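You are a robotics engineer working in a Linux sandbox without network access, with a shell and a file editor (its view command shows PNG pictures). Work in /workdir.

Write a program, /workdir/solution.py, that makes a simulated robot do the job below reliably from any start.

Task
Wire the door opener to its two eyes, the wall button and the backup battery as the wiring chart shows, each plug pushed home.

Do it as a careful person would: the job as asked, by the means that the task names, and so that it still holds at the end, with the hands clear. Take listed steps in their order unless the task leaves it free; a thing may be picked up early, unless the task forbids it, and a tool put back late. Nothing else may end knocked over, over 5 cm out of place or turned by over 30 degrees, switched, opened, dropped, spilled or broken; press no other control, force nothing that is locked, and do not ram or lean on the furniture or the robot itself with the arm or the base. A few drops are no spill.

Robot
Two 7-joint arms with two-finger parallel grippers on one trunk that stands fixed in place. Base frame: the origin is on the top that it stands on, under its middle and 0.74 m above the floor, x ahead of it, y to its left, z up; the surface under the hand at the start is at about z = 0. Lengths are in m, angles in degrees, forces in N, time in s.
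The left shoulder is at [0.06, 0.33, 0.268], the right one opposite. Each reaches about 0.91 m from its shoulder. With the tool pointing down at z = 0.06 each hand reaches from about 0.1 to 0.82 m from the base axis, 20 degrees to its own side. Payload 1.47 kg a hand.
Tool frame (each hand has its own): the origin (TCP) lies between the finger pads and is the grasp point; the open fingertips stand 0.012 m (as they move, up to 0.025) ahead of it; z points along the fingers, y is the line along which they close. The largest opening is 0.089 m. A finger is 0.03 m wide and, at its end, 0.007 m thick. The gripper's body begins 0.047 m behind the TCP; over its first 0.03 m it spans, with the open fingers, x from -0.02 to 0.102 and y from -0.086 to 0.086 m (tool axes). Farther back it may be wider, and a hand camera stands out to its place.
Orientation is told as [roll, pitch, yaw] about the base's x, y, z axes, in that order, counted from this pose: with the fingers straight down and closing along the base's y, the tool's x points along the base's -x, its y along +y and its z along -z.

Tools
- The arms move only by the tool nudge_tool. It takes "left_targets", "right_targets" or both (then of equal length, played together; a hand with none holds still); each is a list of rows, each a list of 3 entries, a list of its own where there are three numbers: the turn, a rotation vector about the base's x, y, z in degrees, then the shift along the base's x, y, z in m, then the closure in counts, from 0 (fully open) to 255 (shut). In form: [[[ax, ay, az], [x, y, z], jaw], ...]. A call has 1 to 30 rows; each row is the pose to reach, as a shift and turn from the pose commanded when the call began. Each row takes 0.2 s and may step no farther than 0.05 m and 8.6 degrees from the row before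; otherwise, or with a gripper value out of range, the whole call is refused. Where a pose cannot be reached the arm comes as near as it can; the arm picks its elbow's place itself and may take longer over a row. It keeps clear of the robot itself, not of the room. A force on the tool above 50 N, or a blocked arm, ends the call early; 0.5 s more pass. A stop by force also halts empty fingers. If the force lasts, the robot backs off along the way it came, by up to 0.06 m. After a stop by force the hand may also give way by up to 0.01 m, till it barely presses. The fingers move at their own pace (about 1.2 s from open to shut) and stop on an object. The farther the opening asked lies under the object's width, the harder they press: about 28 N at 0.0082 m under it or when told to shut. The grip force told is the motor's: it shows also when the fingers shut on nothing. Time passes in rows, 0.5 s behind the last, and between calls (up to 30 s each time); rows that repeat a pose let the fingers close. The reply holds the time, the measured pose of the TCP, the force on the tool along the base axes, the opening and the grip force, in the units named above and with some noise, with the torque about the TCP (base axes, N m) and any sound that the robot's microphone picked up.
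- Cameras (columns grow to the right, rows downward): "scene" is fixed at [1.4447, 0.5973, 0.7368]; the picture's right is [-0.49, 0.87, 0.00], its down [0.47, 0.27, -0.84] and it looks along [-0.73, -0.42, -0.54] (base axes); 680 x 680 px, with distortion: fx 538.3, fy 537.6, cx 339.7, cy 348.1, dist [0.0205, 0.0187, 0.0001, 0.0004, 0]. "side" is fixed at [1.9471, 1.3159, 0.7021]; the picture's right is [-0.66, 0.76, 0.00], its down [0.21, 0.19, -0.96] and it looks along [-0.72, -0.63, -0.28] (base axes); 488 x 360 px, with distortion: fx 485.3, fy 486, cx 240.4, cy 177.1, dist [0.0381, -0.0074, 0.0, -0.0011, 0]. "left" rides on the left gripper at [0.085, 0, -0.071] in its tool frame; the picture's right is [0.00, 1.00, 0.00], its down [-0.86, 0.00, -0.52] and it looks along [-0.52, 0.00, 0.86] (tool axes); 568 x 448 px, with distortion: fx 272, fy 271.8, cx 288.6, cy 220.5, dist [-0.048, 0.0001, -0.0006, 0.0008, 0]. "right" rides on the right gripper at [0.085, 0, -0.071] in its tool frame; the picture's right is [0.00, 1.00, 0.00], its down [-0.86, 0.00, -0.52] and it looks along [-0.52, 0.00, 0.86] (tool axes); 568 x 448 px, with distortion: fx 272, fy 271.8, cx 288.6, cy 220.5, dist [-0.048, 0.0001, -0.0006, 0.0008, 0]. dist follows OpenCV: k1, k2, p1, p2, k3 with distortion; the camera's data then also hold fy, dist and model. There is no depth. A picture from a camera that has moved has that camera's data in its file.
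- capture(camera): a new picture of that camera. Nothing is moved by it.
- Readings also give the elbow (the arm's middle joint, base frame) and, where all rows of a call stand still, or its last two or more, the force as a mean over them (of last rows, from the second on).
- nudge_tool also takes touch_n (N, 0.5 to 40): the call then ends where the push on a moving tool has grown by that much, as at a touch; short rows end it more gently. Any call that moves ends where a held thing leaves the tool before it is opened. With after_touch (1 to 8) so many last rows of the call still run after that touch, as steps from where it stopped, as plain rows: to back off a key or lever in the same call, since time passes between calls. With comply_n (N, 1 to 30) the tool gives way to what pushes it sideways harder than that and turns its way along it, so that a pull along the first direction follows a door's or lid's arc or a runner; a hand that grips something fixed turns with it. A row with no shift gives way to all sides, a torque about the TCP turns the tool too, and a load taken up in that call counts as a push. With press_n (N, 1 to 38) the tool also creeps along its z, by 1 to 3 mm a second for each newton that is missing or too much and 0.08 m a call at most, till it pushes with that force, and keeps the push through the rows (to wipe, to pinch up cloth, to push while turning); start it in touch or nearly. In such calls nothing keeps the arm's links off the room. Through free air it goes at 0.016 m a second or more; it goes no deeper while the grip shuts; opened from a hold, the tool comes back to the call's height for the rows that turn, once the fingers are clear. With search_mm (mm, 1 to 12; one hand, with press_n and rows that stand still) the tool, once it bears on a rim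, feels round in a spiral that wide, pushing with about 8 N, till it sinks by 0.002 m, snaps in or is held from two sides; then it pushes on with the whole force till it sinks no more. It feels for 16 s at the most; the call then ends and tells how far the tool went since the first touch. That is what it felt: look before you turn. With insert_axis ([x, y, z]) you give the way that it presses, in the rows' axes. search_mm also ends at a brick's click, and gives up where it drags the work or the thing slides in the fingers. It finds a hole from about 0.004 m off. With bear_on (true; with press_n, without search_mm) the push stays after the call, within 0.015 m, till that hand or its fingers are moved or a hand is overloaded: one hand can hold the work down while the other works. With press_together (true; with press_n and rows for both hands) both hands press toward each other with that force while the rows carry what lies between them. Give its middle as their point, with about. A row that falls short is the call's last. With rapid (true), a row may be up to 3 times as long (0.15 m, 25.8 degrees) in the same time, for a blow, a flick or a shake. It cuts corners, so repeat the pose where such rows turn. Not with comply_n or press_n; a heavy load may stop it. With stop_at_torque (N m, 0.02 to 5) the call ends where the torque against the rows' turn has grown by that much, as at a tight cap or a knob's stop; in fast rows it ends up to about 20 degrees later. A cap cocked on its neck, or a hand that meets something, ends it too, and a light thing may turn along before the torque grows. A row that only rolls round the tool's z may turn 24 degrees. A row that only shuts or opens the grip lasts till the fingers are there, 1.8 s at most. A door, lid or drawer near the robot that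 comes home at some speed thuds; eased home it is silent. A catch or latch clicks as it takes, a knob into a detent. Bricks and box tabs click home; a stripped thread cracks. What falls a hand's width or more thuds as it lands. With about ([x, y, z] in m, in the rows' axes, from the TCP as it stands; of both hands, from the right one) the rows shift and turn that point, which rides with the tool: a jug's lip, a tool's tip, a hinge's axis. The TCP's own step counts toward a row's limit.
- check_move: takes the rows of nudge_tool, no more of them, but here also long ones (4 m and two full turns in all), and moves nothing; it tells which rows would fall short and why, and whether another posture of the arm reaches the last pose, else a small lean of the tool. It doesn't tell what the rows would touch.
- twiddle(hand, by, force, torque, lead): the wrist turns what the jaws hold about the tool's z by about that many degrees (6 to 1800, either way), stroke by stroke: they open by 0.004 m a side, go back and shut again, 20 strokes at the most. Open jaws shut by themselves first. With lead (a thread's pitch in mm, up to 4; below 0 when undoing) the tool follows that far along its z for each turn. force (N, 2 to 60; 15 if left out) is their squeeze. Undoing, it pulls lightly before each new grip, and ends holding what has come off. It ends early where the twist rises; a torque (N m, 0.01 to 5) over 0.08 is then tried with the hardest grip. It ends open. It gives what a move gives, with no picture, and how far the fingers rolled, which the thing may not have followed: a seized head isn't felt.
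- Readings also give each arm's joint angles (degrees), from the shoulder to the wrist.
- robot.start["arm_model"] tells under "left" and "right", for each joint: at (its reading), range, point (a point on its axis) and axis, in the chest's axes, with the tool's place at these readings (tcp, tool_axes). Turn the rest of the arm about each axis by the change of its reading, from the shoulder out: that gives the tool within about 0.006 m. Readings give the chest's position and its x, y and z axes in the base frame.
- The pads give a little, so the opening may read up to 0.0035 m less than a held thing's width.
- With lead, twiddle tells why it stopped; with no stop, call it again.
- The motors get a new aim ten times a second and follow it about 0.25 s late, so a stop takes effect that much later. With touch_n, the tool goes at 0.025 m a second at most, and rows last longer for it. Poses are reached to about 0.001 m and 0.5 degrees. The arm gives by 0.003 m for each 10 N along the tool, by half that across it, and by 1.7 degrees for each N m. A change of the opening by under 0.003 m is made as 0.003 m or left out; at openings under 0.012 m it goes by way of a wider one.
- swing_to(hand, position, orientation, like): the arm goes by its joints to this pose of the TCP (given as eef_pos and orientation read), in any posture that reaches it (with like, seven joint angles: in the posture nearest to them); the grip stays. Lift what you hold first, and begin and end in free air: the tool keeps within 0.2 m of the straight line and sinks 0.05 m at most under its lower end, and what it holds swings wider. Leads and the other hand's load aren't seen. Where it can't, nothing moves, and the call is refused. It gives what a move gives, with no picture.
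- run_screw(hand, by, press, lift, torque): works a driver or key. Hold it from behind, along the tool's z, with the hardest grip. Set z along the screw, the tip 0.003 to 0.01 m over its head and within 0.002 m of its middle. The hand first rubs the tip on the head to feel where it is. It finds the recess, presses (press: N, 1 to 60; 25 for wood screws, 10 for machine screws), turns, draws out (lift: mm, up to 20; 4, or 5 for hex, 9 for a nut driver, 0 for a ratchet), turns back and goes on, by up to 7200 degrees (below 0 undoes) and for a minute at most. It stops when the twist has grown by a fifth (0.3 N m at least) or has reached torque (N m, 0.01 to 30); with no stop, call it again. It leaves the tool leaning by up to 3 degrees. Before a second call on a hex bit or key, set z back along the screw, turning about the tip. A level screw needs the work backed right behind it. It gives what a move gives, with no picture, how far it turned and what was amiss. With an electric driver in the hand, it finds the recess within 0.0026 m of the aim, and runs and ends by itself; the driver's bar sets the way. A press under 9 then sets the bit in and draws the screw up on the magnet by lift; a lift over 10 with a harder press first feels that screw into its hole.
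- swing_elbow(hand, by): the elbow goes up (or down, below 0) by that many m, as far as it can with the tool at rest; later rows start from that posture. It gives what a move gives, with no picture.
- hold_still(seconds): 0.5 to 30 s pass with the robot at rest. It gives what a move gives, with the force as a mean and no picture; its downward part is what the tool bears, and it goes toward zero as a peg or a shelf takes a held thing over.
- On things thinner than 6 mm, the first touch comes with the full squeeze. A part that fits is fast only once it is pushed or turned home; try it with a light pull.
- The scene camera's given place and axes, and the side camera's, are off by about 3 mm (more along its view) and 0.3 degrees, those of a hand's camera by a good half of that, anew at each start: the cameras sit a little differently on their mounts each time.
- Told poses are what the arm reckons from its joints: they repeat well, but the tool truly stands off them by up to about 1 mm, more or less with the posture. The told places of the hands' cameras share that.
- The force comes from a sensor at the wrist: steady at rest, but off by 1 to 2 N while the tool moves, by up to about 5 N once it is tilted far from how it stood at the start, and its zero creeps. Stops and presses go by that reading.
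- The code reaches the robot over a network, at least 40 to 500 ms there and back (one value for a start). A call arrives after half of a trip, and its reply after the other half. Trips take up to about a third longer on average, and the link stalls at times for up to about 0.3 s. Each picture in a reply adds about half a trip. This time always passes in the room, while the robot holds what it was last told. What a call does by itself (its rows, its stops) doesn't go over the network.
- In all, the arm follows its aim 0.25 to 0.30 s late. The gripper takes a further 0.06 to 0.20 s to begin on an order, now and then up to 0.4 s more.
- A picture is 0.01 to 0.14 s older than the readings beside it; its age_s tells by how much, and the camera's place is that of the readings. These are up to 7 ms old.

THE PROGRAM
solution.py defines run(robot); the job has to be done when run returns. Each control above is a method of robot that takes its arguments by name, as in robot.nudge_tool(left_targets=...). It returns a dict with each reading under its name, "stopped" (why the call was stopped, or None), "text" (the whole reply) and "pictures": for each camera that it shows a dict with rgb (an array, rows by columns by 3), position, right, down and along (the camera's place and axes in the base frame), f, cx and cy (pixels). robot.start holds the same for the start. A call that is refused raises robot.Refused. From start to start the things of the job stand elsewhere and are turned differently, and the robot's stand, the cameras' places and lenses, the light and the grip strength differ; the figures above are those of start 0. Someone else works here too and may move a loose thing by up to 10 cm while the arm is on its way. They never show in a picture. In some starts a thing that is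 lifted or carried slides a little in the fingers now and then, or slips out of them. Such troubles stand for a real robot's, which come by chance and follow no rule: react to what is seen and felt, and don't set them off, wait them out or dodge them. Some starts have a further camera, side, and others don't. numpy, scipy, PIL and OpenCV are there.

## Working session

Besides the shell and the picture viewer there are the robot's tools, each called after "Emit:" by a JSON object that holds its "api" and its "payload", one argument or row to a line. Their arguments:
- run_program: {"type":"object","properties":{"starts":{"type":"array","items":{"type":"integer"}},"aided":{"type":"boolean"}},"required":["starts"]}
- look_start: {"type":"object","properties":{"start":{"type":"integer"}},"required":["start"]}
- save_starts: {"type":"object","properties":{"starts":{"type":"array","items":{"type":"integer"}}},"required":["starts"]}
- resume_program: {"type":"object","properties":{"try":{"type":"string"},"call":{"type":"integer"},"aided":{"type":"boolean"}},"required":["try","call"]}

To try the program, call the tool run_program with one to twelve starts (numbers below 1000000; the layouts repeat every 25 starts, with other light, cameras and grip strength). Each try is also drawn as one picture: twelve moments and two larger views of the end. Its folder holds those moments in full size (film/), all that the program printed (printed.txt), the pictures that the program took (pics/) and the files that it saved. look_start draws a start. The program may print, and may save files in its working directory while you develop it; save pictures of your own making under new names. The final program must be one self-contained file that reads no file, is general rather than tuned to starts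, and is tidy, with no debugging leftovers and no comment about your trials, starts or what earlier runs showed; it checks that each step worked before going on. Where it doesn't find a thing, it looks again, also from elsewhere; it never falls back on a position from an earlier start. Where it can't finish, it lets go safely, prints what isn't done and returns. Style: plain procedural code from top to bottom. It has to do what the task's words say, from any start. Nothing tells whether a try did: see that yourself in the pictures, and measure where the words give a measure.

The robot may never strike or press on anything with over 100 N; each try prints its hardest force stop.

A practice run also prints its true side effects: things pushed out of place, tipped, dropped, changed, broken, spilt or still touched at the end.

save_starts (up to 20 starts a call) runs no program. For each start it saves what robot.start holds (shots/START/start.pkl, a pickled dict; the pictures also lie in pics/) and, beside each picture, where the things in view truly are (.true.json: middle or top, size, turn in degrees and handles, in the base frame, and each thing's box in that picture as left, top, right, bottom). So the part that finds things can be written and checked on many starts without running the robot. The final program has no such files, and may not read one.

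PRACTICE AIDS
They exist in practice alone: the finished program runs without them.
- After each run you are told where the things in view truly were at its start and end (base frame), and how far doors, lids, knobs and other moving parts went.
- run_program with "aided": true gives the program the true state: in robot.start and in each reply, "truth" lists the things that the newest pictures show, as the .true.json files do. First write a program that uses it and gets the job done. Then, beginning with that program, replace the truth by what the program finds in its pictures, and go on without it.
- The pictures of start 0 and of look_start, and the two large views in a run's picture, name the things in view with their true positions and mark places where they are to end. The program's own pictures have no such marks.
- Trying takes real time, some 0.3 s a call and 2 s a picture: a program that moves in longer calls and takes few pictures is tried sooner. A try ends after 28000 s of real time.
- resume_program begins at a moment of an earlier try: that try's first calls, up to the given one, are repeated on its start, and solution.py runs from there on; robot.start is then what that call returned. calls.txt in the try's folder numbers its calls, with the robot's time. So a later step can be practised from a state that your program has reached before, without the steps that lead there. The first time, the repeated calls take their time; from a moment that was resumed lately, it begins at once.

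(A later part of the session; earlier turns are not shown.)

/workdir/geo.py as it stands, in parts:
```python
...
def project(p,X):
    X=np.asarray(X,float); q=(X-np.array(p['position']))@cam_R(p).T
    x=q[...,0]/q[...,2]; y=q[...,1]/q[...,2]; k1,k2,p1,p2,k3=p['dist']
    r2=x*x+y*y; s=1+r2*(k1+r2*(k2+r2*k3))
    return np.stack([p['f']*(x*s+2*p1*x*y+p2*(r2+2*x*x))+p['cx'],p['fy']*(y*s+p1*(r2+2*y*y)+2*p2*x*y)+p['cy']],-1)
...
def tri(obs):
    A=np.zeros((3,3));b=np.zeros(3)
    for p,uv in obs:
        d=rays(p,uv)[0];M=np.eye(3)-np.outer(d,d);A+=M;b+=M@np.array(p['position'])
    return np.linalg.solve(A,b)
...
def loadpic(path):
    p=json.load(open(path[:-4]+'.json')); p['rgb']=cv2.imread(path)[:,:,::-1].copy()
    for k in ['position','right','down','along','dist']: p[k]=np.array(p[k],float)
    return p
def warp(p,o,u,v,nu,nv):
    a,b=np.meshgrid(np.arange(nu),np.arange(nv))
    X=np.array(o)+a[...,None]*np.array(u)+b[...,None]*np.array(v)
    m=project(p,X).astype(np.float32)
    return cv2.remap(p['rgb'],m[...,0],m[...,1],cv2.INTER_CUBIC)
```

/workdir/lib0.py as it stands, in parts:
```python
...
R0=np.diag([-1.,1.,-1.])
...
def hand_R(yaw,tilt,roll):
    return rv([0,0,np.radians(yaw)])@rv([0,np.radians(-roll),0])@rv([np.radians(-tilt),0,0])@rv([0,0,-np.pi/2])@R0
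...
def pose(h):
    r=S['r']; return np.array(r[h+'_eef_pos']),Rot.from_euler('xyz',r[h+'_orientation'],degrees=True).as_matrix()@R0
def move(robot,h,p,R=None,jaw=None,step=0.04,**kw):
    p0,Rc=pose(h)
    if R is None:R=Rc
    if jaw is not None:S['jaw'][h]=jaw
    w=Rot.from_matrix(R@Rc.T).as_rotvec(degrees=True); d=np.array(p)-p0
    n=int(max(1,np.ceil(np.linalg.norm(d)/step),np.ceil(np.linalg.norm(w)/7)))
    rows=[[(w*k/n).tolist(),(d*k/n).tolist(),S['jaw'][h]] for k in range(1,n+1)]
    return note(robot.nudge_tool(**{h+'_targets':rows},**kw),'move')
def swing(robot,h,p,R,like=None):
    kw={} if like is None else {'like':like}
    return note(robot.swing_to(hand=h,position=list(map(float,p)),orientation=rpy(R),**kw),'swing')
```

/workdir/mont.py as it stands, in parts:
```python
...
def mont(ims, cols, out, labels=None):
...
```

View /workdir/v/a.png

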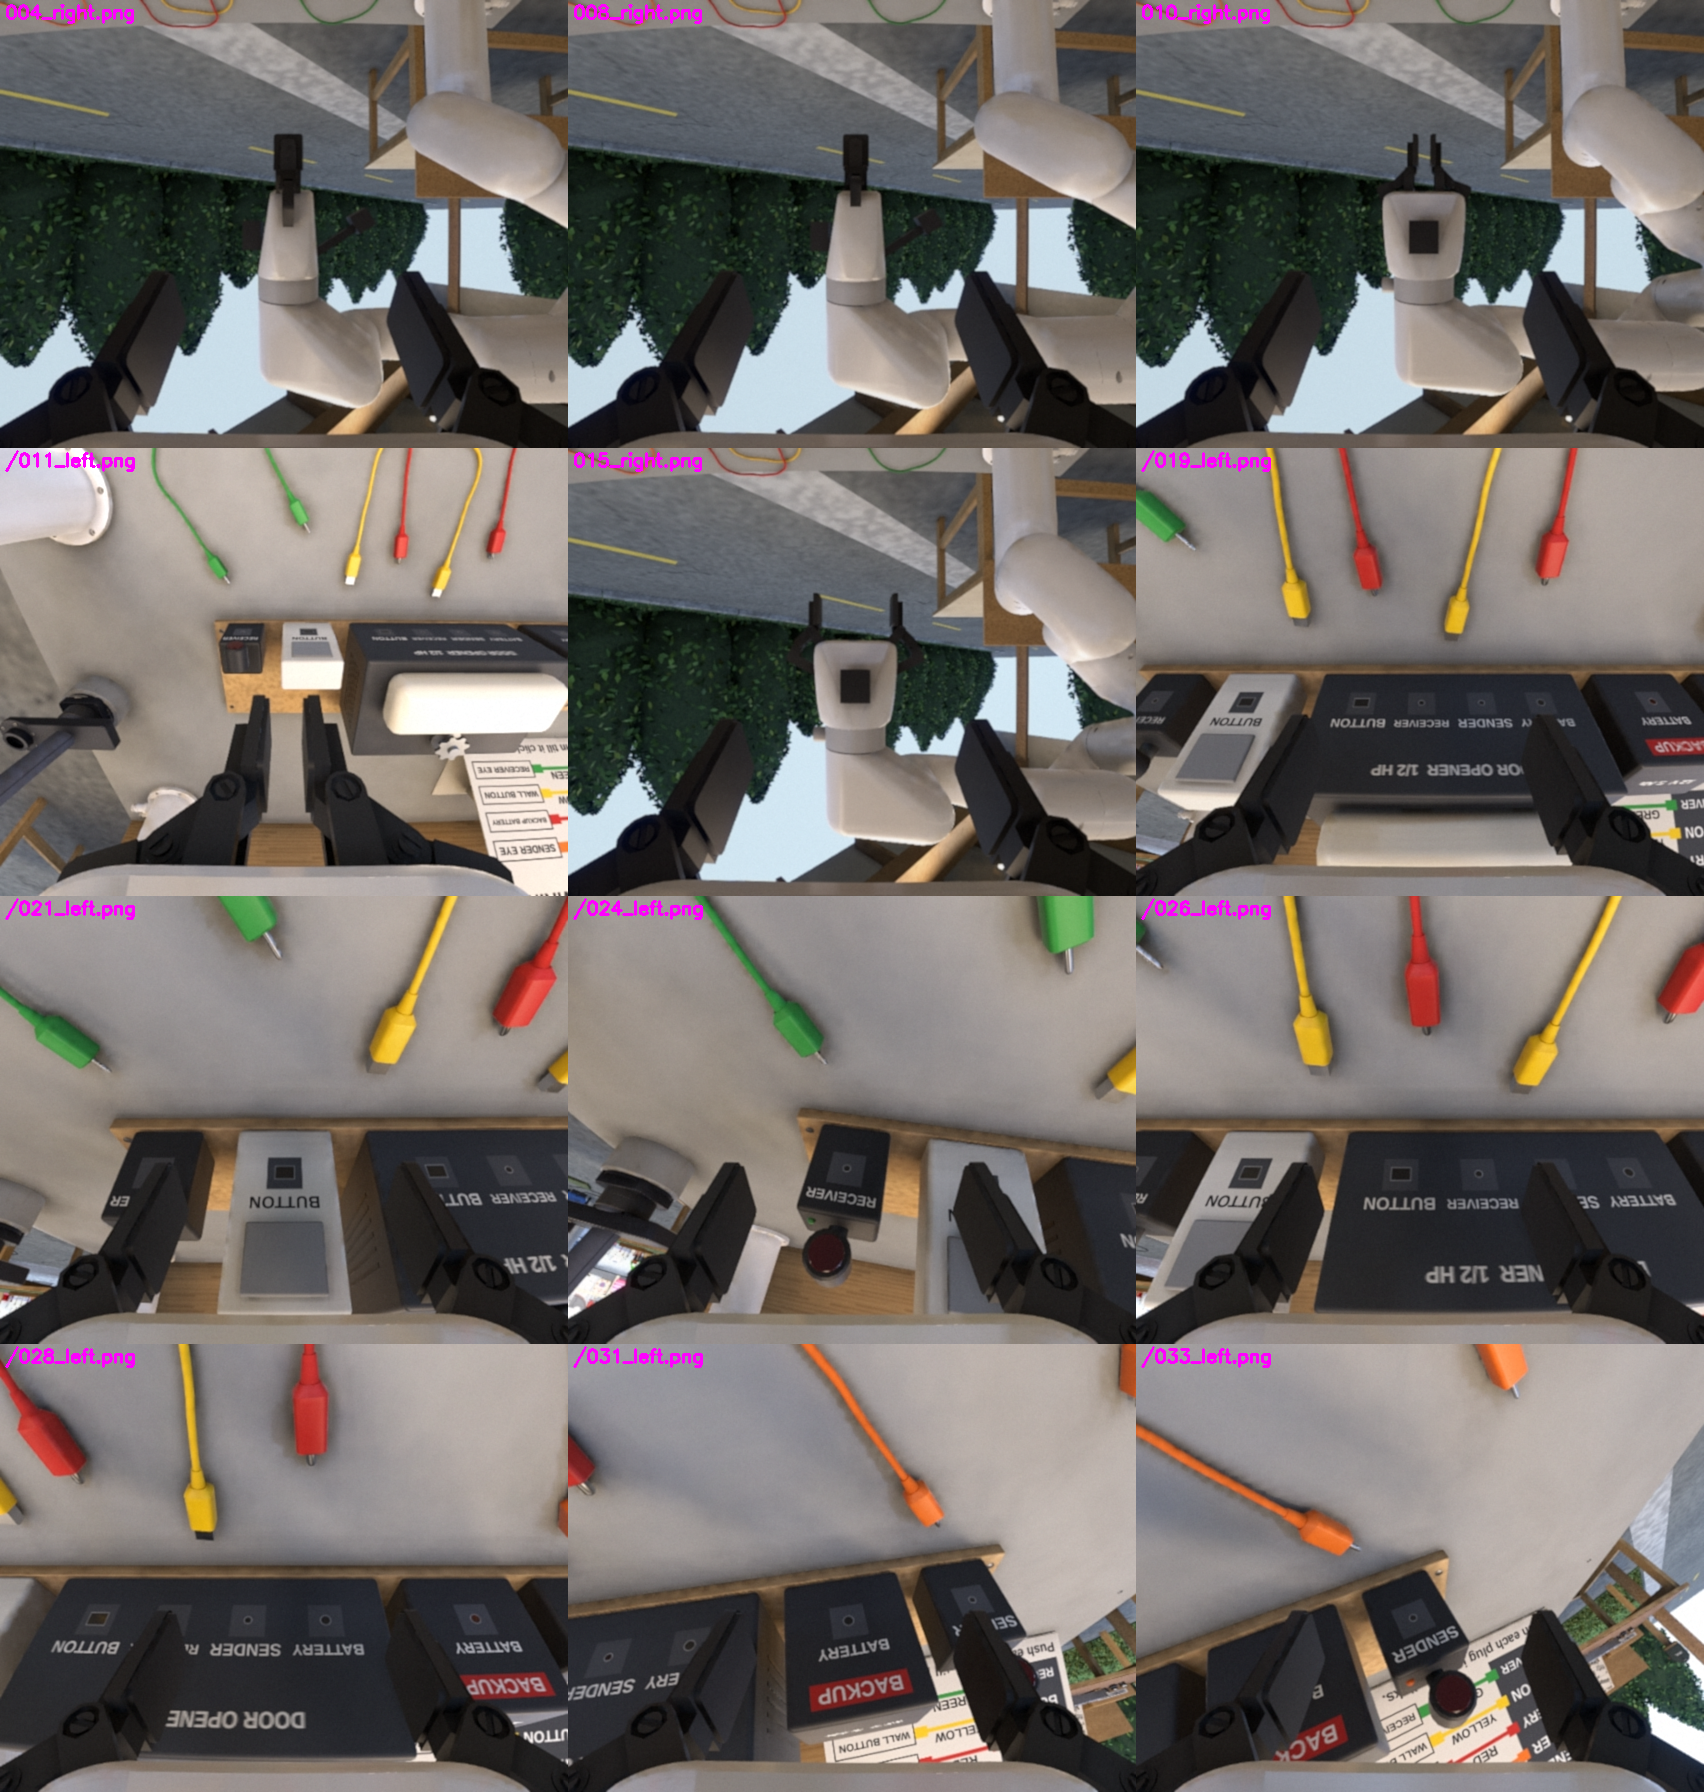

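```bash
cd /workdir; cat > t1.py <<'E'
from geo import *; from mont import *
def grid(im,x0,y0,s,step=0.01,sx=1,sy=1):
    im=np.ascontiguousarray(im[:,:,::-1]); h,w=im.shape[:2]
    for k in range(-200,200):
        u=int(round((k*step-x0)/s*sx)); v=int(round((k*step-y0)/s*sy))
        if 0<=u<w:
            im[::4,u]=(0,255,255)
            if k%2==0: cv2.putText(im,f'{k*step*1000:.0f}',(u-8,12),0,0.35,(255,0,255),1)
        if 0<=v<h:
            im[v,::4]=(0,255,255)
            if k%2==0: cv2.putText(im,f'{k*step*1000:.0f}',(0,v+4),0,0.35,(255,0,255),1)
    return im
if __name__=='__main__':
  D='runs/003_start0/pics/'
  s=0.0003
  def g(p): p['rgb']=(255*(p['rgb']/255.)**0.5).astype(np.uint8); return p
  a=grid(warp(g(loadpic(D+'008_right.png')),[0.3502+0.08,0.21,0.3306+0.2],[-s,0,0],[0,0,-s],680,800),-0.08,-0.2,s)
  b=grid(warp(g(loadpic(D+'010_right.png')),[0.3503-0.1,0.2208-0.012,0.3293+0.2],[s,0,0],[0,0,-s],660,800),-0.1,-0.2,s)
  c=grid(warp(g(loadpic(D+'015_right.png')),[0.3504-0.1,0.2196-0.012,0.3309+0.2],[s,0,0],[0,0,-s],660,800),-0.1,-0.2,s)
  mont([a,b,c],3,'v/a.png')
E
python3 t1.py
```

```text
(no output)
```

View /workdir/v/a.png

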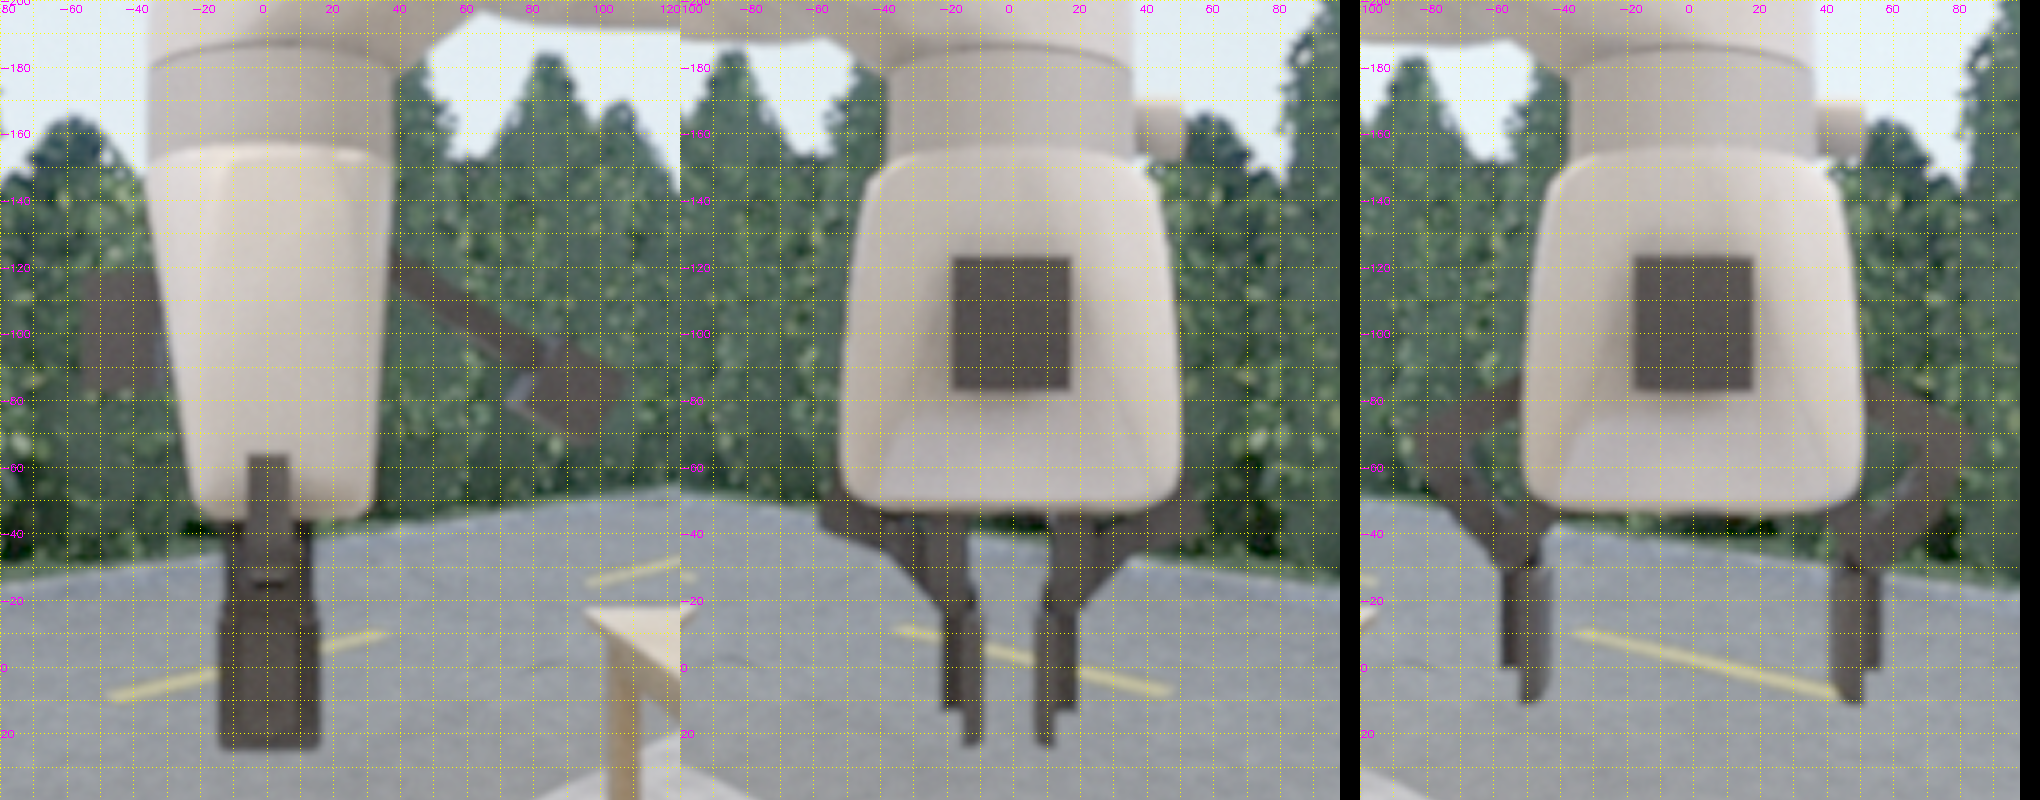

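```bash
cd /workdir; cat > t2.py <<'E'
from geo import *; from mont import *; from t1 import grid
np.set_printoptions(precision=4,suppress=True)
D='runs/003_start0/pics/'
P={k:loadpic(D+f'{k:03d}_left.png') for k in (11,19,21,24,26,28,31,33)}
def g(p): p=dict(p);p['rgb']=(255*(p['rgb']/255.)**0.6).astype(np.uint8); return p
s=0.0002
ims=[];lab=[]
for k,x in ((24,.285),(21,.378),(21,.486),(26,.486),(26,.54),(28,.594),(28,.65),(31,.65),(31,.757),(28,.757),(33,.85),(31,.85)):
    im=warp(g(P[k]),[x+0.04,0.148,0.11],[-s,0,0],[0,0,-s],400,560)
    ims.append(grid(im,x+0.04,0.11,s,sx=-1,sy=-1));lab.append(k)
mont(ims,4,'v/a.png',lab)
E
python3 t2.py
```

```text
(no output)
```

View /workdir/v/a.png

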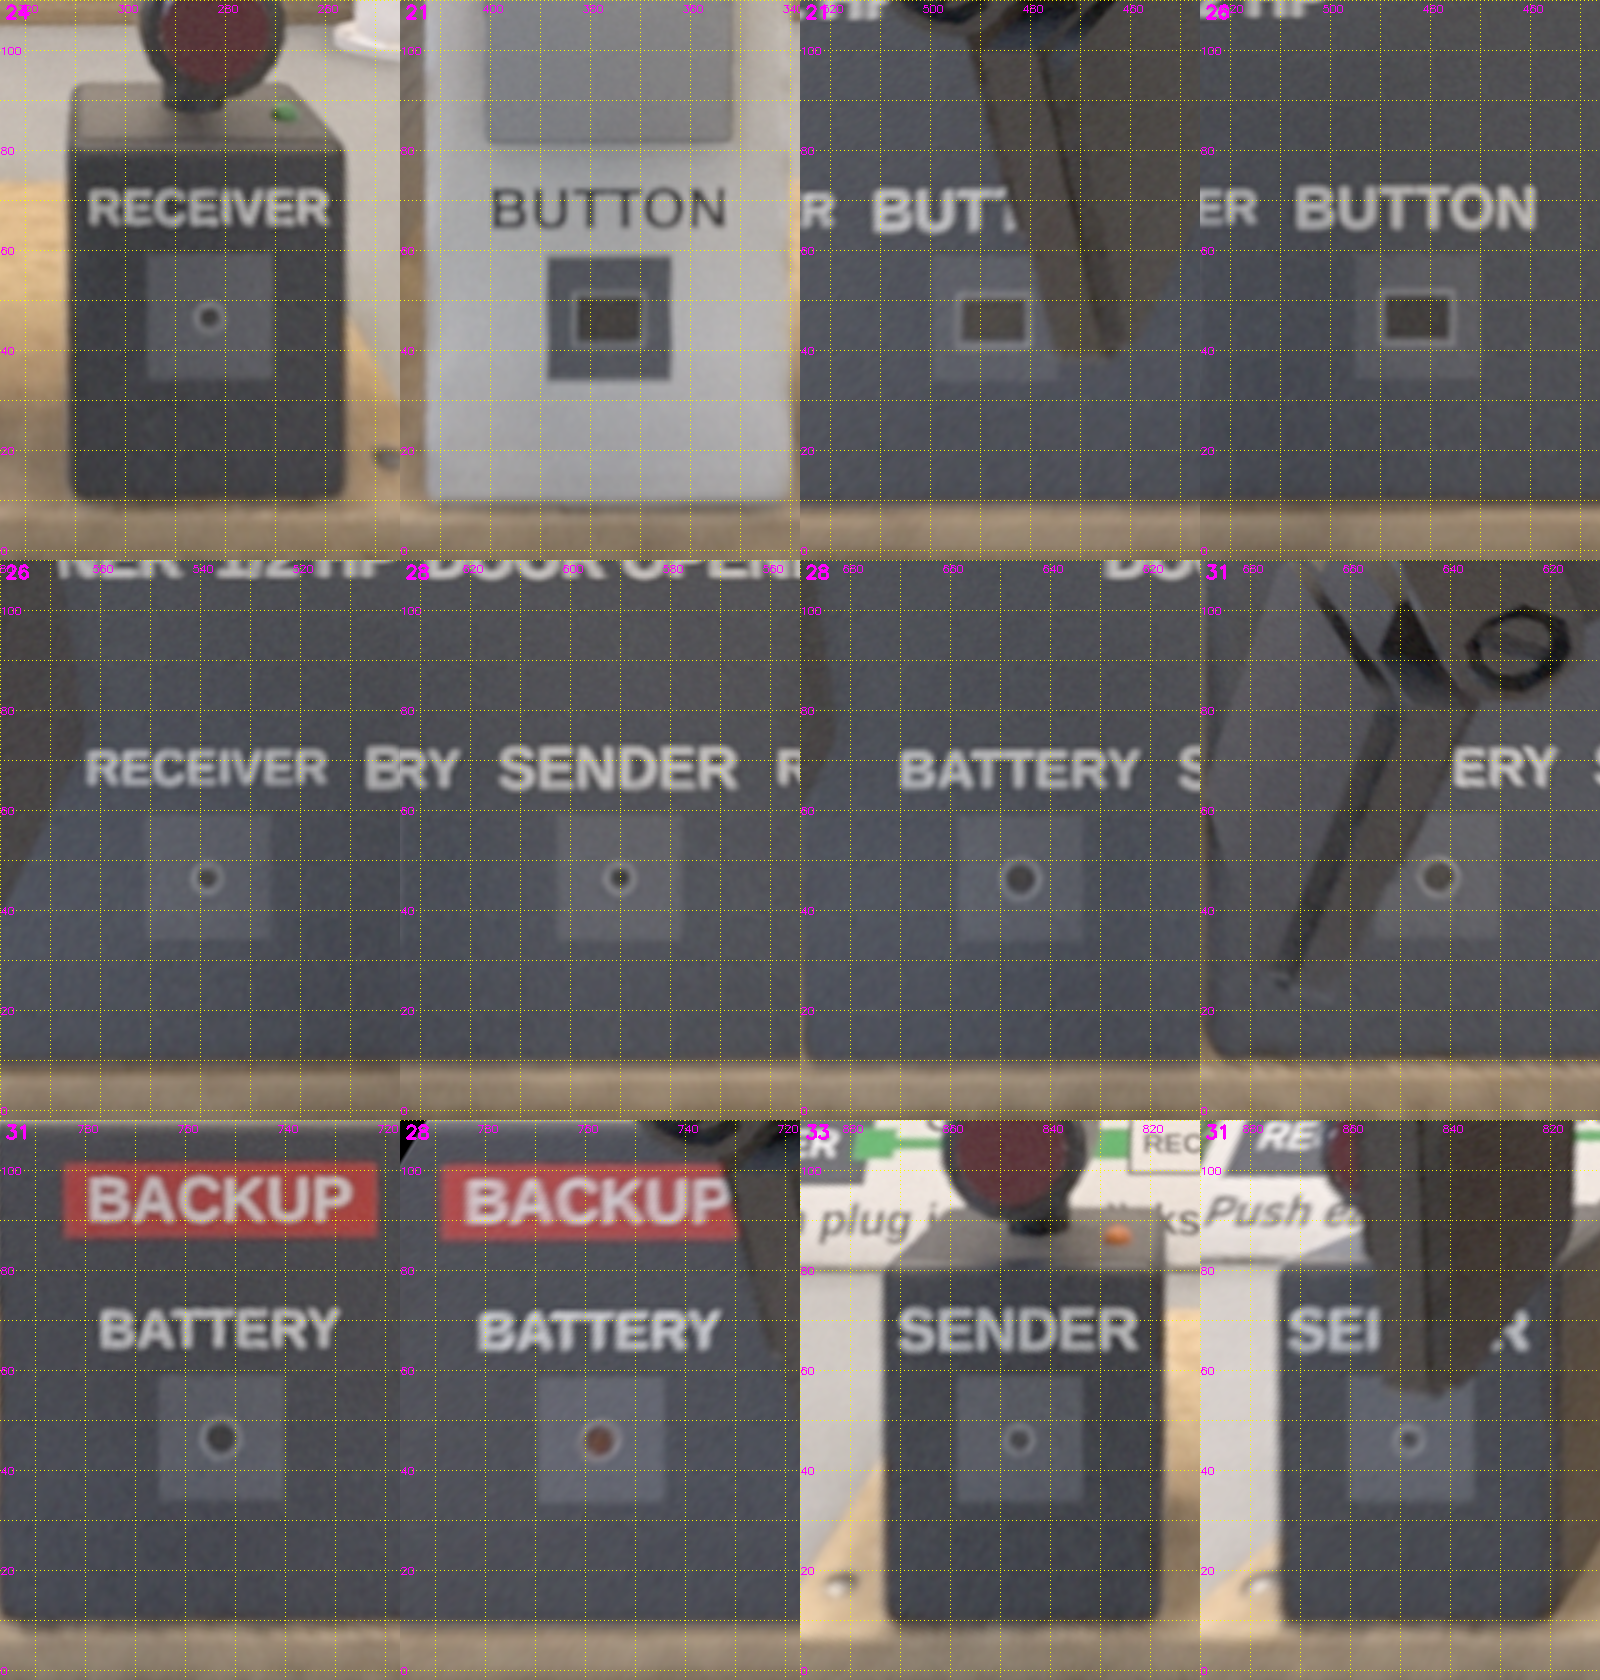

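```bash
cd /workdir; cat > t3.py <<'E'
from geo import *; from mont import *; from t1 import grid
np.set_printoptions(precision=4,suppress=True)
D='runs/003_start0/pics/'
P={k:loadpic(D+f'{k:03d}_left.png') for k in (11,19,21,24,26,28,31,33)}
def T(obs): 
    o=[(P[k],project(P[k],[x/1e3,0.148,z/1e3])) for k,x,z in obs]; X=tri(o); print(X,[ (project(p,X)-u).round(1) for p,u in o])
T([(21,487.6,46.1),(26,483,46.5)])
T([(28,646.4,46.4),(31,642.6,46.6)])
T([(31,753.2,46.5),(28,757.4,46.0)])
T([(33,846.4,46.1),(31,848.4,46.1)])
def g(p): p=dict(p);p['rgb']=(255*(p['rgb']/255.)**0.8).astype(np.uint8); return p
s=0.00015
ims=[];lab=[]
for k,c,yaw in ((24,(.252,.233),31),(21,(.252,.233),31),(26,(.439,.235),-7),(28,(.568,.219),-7),(26,(.501,.262),5),(28,(.631,.272),5),(33,(.811,.213),36),(31,(.811,.213),36)):
    a=np.radians(yaw); f=np.array([np.sin(a),-np.cos(a),0]); l=np.array([np.cos(a),np.sin(a),0])
    im=warp(g(P[k]),np.r_[c,0.0075]-0.045*f-0.025*l,l*s,f*s,330,600)
    ims.append(grid(im,-0.025,-0.045,s,step=0.005));lab.append(k)
mont(ims,4,'v/a.png',lab)
E
python3 t3.py
```

```text
[0.4836 0.1545 0.0496] [array([0. , 0.2]), array([ 0. , -0.2])]
[0.6456 0.1533 0.0492] [array([0. , 0.1]), array([ 0. , -0.1])]
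[0.7529 0.1537 0.0492] [array([-0. , -0.3]), array([0.1, 0.3])]
[0.8455 0.1529 0.0486] [array([0. , 0.1]), array([-0., -0.])]
```

View /workdir/v/a.png

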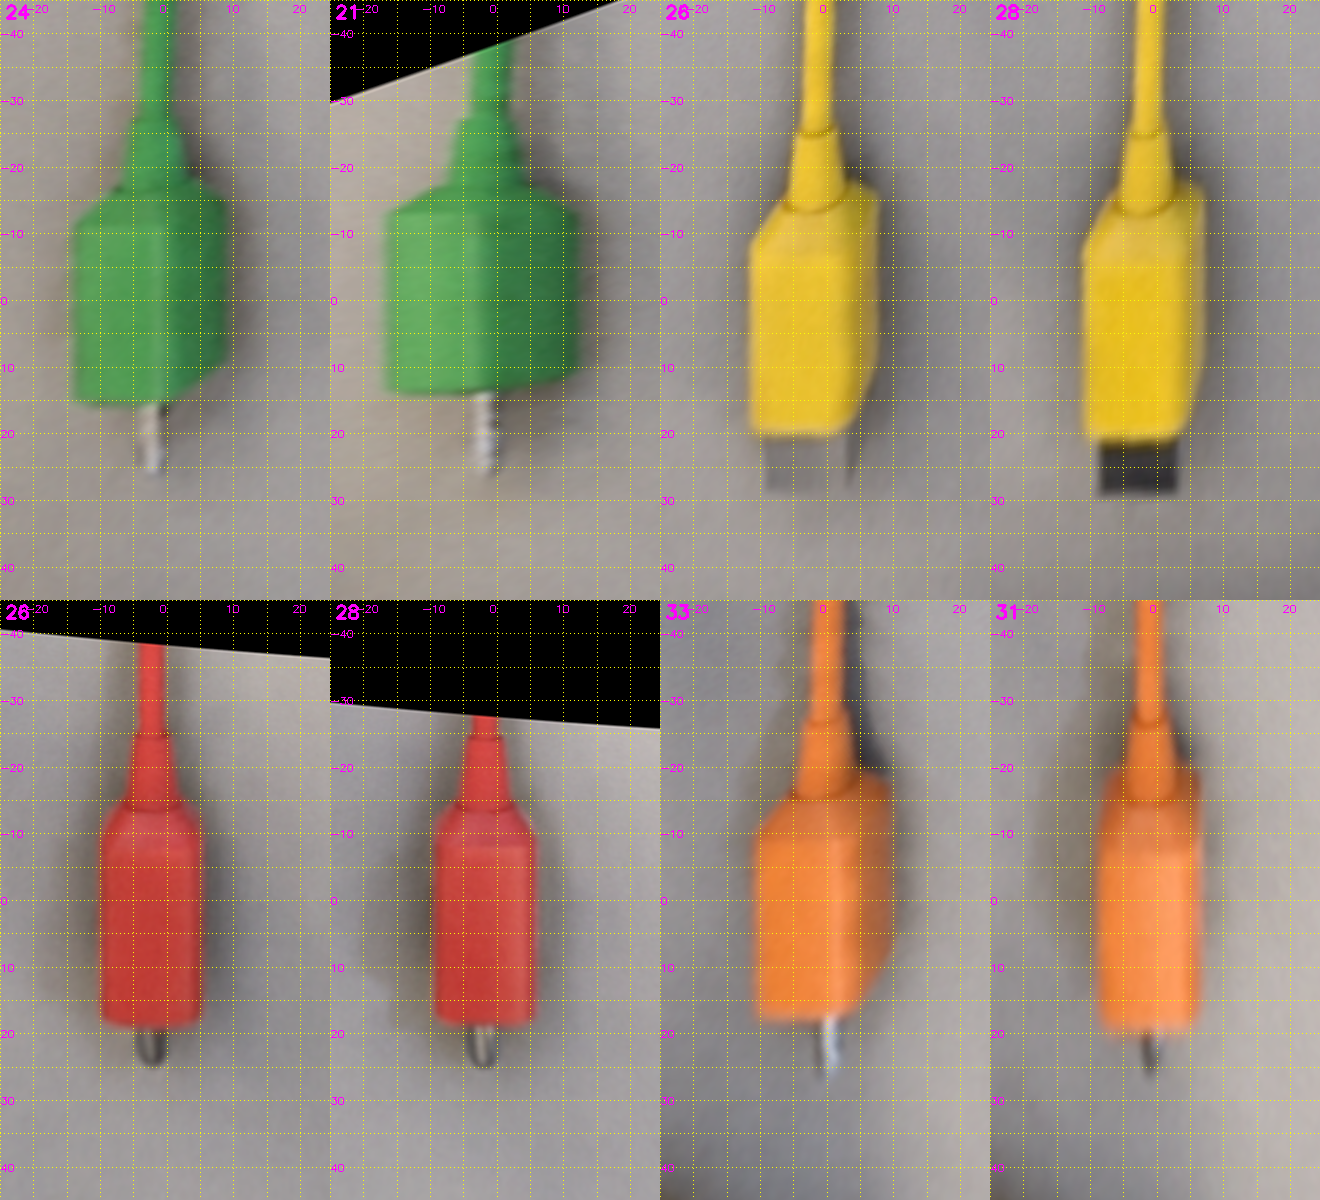

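```bash
cd /workdir; cat >> lib0.py <<'E'
def brief(r):
    keep=[l for l in r['text'].split('\n') if not l.startswith(('right','left_','chest','time','left joints'))]
    if keep: print('     ',keep, r['left_ft_torque'])
_note=note
def note(r,tag=''):
    _note(r,tag);brief(r);return r
def truth(robot,cam='left'):
    r=robot.capture(camera=cam)
    return r['truth']
def fine(robot,p,R=None,**kw):
    move(robot,'left',p,R,**kw)
    return move(robot,'left',p,R)
TH=17
def pick(robot,c,yaw,L):
    a=np.radians(yaw); f=np.array([np.sin(a),-np.cos(a),0])
    sh=np.r_[c,0]+f*(0.04-L/2)
    R=hand_R(yaw,TH,0); p=sh-f*0.024
    move(robot,'left',p+[0,0,0.075],R,jaw=165)
    robot.capture(camera='left')
    fine(robot,p+[0,0,0.036],R)
    r=move(robot,'left',p+[0,0,0.022],R,touch_n=3,step=0.002)
    q,_=pose('left')
    move(robot,'left',q+[0,0,0.002],R)
    robot.capture(camera='left')
    move(robot,'left',pose('left')[0],R,jaw=255)
    robot.capture(camera='left')
    z=pose('left')[0][2]
    move(robot,'left',p+[0,0,0.071],R)
    robot.capture(camera='left')
    return z-0.0075
E
cat lib0.py > solution.py; cat >> solution.py <<'E'
def run(robot):
    note(robot.start)
    swing(robot,'right',[0.35,-0.25,0.40],R0)
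    swing(robot,'left',[0.45,0.28,0.15],hand_R(0,15,0),like=[-1,20,12,124,31,36,76])
    for c,yaw,L,sx in (((0.439,0.235),-7,0.053,0.378),((0.363,0.300),31,0.054,0.539)):
        h=pick(robot,c,yaw,L)
        tip=L-0.04
        p=np.array([sx,0.1535+tip+0.024,0.0495+h]); R=hand_R(0,TH,0)
        move(robot,'left',p+[0,0.03,0.02],R)
        fine(robot,p+[0,0.03,0],R)
        robot.capture(camera='left')
        fine(robot,p+[0,0.004,0],R)
        robot.capture(camera='left');robot.capture(camera='scene')
        for k in range(12):
            r=note(robot.nudge_tool(left_targets=[[[0,0,0],[0,-0.002,0],255]]*3),'push')
            if abs(r['left_contact_force'][1])>30: break
        print([t for t in truth(robot) if 'plug' in t['name']])
        q,_=pose('left')
        move(robot,'left',q,jaw=175)
        move(robot,'left',q+[0,0.01,0.08])
        print([t for t in truth(robot) if 'plug' in t['name']])
        robot.capture(camera='scene')
E
```

```text
(no output)
```

Emit:
{"api": "run_program", "payload": {
  "starts": [0],
  "aided": true
}}

```text
start 0: the program ran to its end; ended at 93 s after 74 calls; force stops 0; side effects: none; picture: runs/004_start0/film.png
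truly, at the start (base frame, m): orange lead middle [0.799, 0.341, 0.003]; orange plug middle [0.916, 0.291, 0.008], turned -144.0 degrees; orange plug middle [0.811, 0.213, 0.008], turned -144.0 degrees; red lead middle [0.557, 0.375, 0.004]; red plug middle [0.631, 0.272, 0.008], turned -175.0 degrees; red plug middle [0.501, 0.262, 0.008], turned -175.0 degrees; yellow lead middle [0.518, 0.336, 0.003]; yellow plug middle [0.568, 0.219, 0.008], turned 173.0 degrees; yellow plug middle [0.439, 0.235, 0.008], turned 173.0 degrees; green lead middle [0.251, 0.36, 0.003]; green plug middle [0.363, 0.3, 0.008], turned -149.0 degrees; green plug middle [0.252, 0.233, 0.008], turned -149.0 degrees
truly, at the end (base frame, m): orange lead middle [0.799, 0.341, 0.003]; orange plug middle [0.916, 0.291, 0.008], turned -144.0 degrees; orange plug middle [0.811, 0.213, 0.008], turned -144.0 degrees; red lead middle [0.553, 0.374, 0.004]; red plug middle [0.631, 0.272, 0.008], turned -175.0 degrees; red plug middle [0.499, 0.262, 0.008], turned -170.0 degrees; yellow lead middle [0.461, 0.294, 0.013]; yellow plug middle [0.567, 0.218, 0.008], turned -168.0 degrees; yellow plug middle [0.378, 0.168, 0.05], turned 180.0 degrees; green lead middle [0.436, 0.284, 0.017]; green plug middle [0.539, 0.167, 0.05], turned 180.0 degrees; green plug middle [0.268, 0.231, 0.008], turned 126.0 degrees
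54], 'yaw': -144.0, 'tilt': 90, 'foot_top_z': [0.0, 0.015]}, {'name': 'orange plug', 'centre': [0.811, 0.213, 0.008], 'size': [0.015, 0.015, 0.054], 'yaw': -144.0, 'tilt': 90, 'foot_top_z': [0.0, 0.015]}, {'name': 'red plug', 'centre': [0.631, 0.272, 0.008], 'size': [0.015, 0.015, 0.05], 'yaw': -175.0, 'tilt': 90, 'foot_top_z': [0.0, 0.015]}, {'name': 'red plug', 'centre': [0.499, 0.262, 0.008], 'size': [0.015, 0.015, 0.05], 'yaw': -170.0, 'tilt': 89, 'foot_top_z': [0.0, 0.016]}, {'name': 'yellow plug', 'centre': [0.567, 0.218, 0.008], 'size': [0.015, 0.015, 0.053], 'yaw': -168.0, 'tilt': 90, 'foot_top_z': [0.0, 0.015]}, {'name': 'yellow plug', 'centre': [0.378, 0.168, 0.05], 'size': [0.015, 0.015, 0.053], 'yaw': 180.0, 'tilt': 90, 'foot_top_z': [0.042, 0.058]}, {'name': 'green plug', 'centre': [0.539, 0.167, 0.05], 'size': [0.015, 0.015, 0.054], 'yaw': 180.0, 'tilt': 89, 'foot_top_z': [0.042, 0.058]}, {'name': 'green plug', 'centre': [0.268, 0.231, 0.008], 'size': [0.015, 0.015, 0.054], 'yaw': 126.0, 'tilt': 90, 'foot_top_z': [0.0, 0.015]}]
move t 90.2 stop None pics [] [0.5392, 0.1786, 0.0731] [-0.6, -16.4, -89.9] F [0.4, -0.1, -0.1] w 0.0281 0.0 [3.5, 18.2, 9.5, 123.3, 21.9, 37.8, 85.2]
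move t 91.7 stop None pics [] [0.5387, 0.1814, 0.1521] [-0.4, -16.8, -90.0] F [0.4, 0.1, -0.2] w 0.0281 0.0 [3.1, 9.4, 8.6, 120.5, 20.2, 49.1, 88.3]
[{'name': 'orange plug', 'centre': [0.916, 0.291, 0.008], 'size': [0.015, 0.015, 0.054], 'yaw': -144.0, 'tilt': 90, 'foot_top_z': [0.0, 0.015]}, {'name': 'orange plug', 'centre': [0.811, 0.213, 0.008], 'size': [0.015, 0.015, 0.054], 'yaw': -144.0, 'tilt': 90, 'foot_top_z': [0.0, 0.015]}, {'name': 'red plug', 'centre': [0.631, 0.272, 0.008], 'size': [0.015, 0.015, 0.05], 'yaw': -175.0, 'tilt': 90, 'foot_top_z': [0.0, 0.015]}, {'name': 'red plug', 'centre': [0.499, 0.262, 0.008], 'size': [0.015, 0.015, 0.05], 'yaw': -170.0, 'tilt': 89, 'foot_top_z': [0.0, 0.016]}, {'name': 'yellow plug', 'centre': [0.567, 0.218, 0.008], 'size': [0.015, 0.015, 0.053], 'yaw': -168.0, 'tilt': 90, 'foot_top_z': [0.0, 0.015]}, {'name': 'yellow plug', 'centre': [0.378, 0.168, 0.05], 'size': [0.015, 0.015, 0.053], 'yaw': 180.0, 'tilt': 90, 'foot_top_z': [0.042, 0.058]}, {'name': 'green plug', 'centre': [0.539, 0.167, 0.05], 'size': [0.015, 0.015, 0.054], 'yaw': 180.0, 'tilt': 90, 'foot_top_z': [0.042, 0.058]}, {'name': 'green plug', 'centre': [0.268, 0.231, 0.008], 'size': [0.015, 0.015, 0.054], 'yaw': 126.0, 'tilt': 90, 'foot_top_z': [0.0, 0.015]}]
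```

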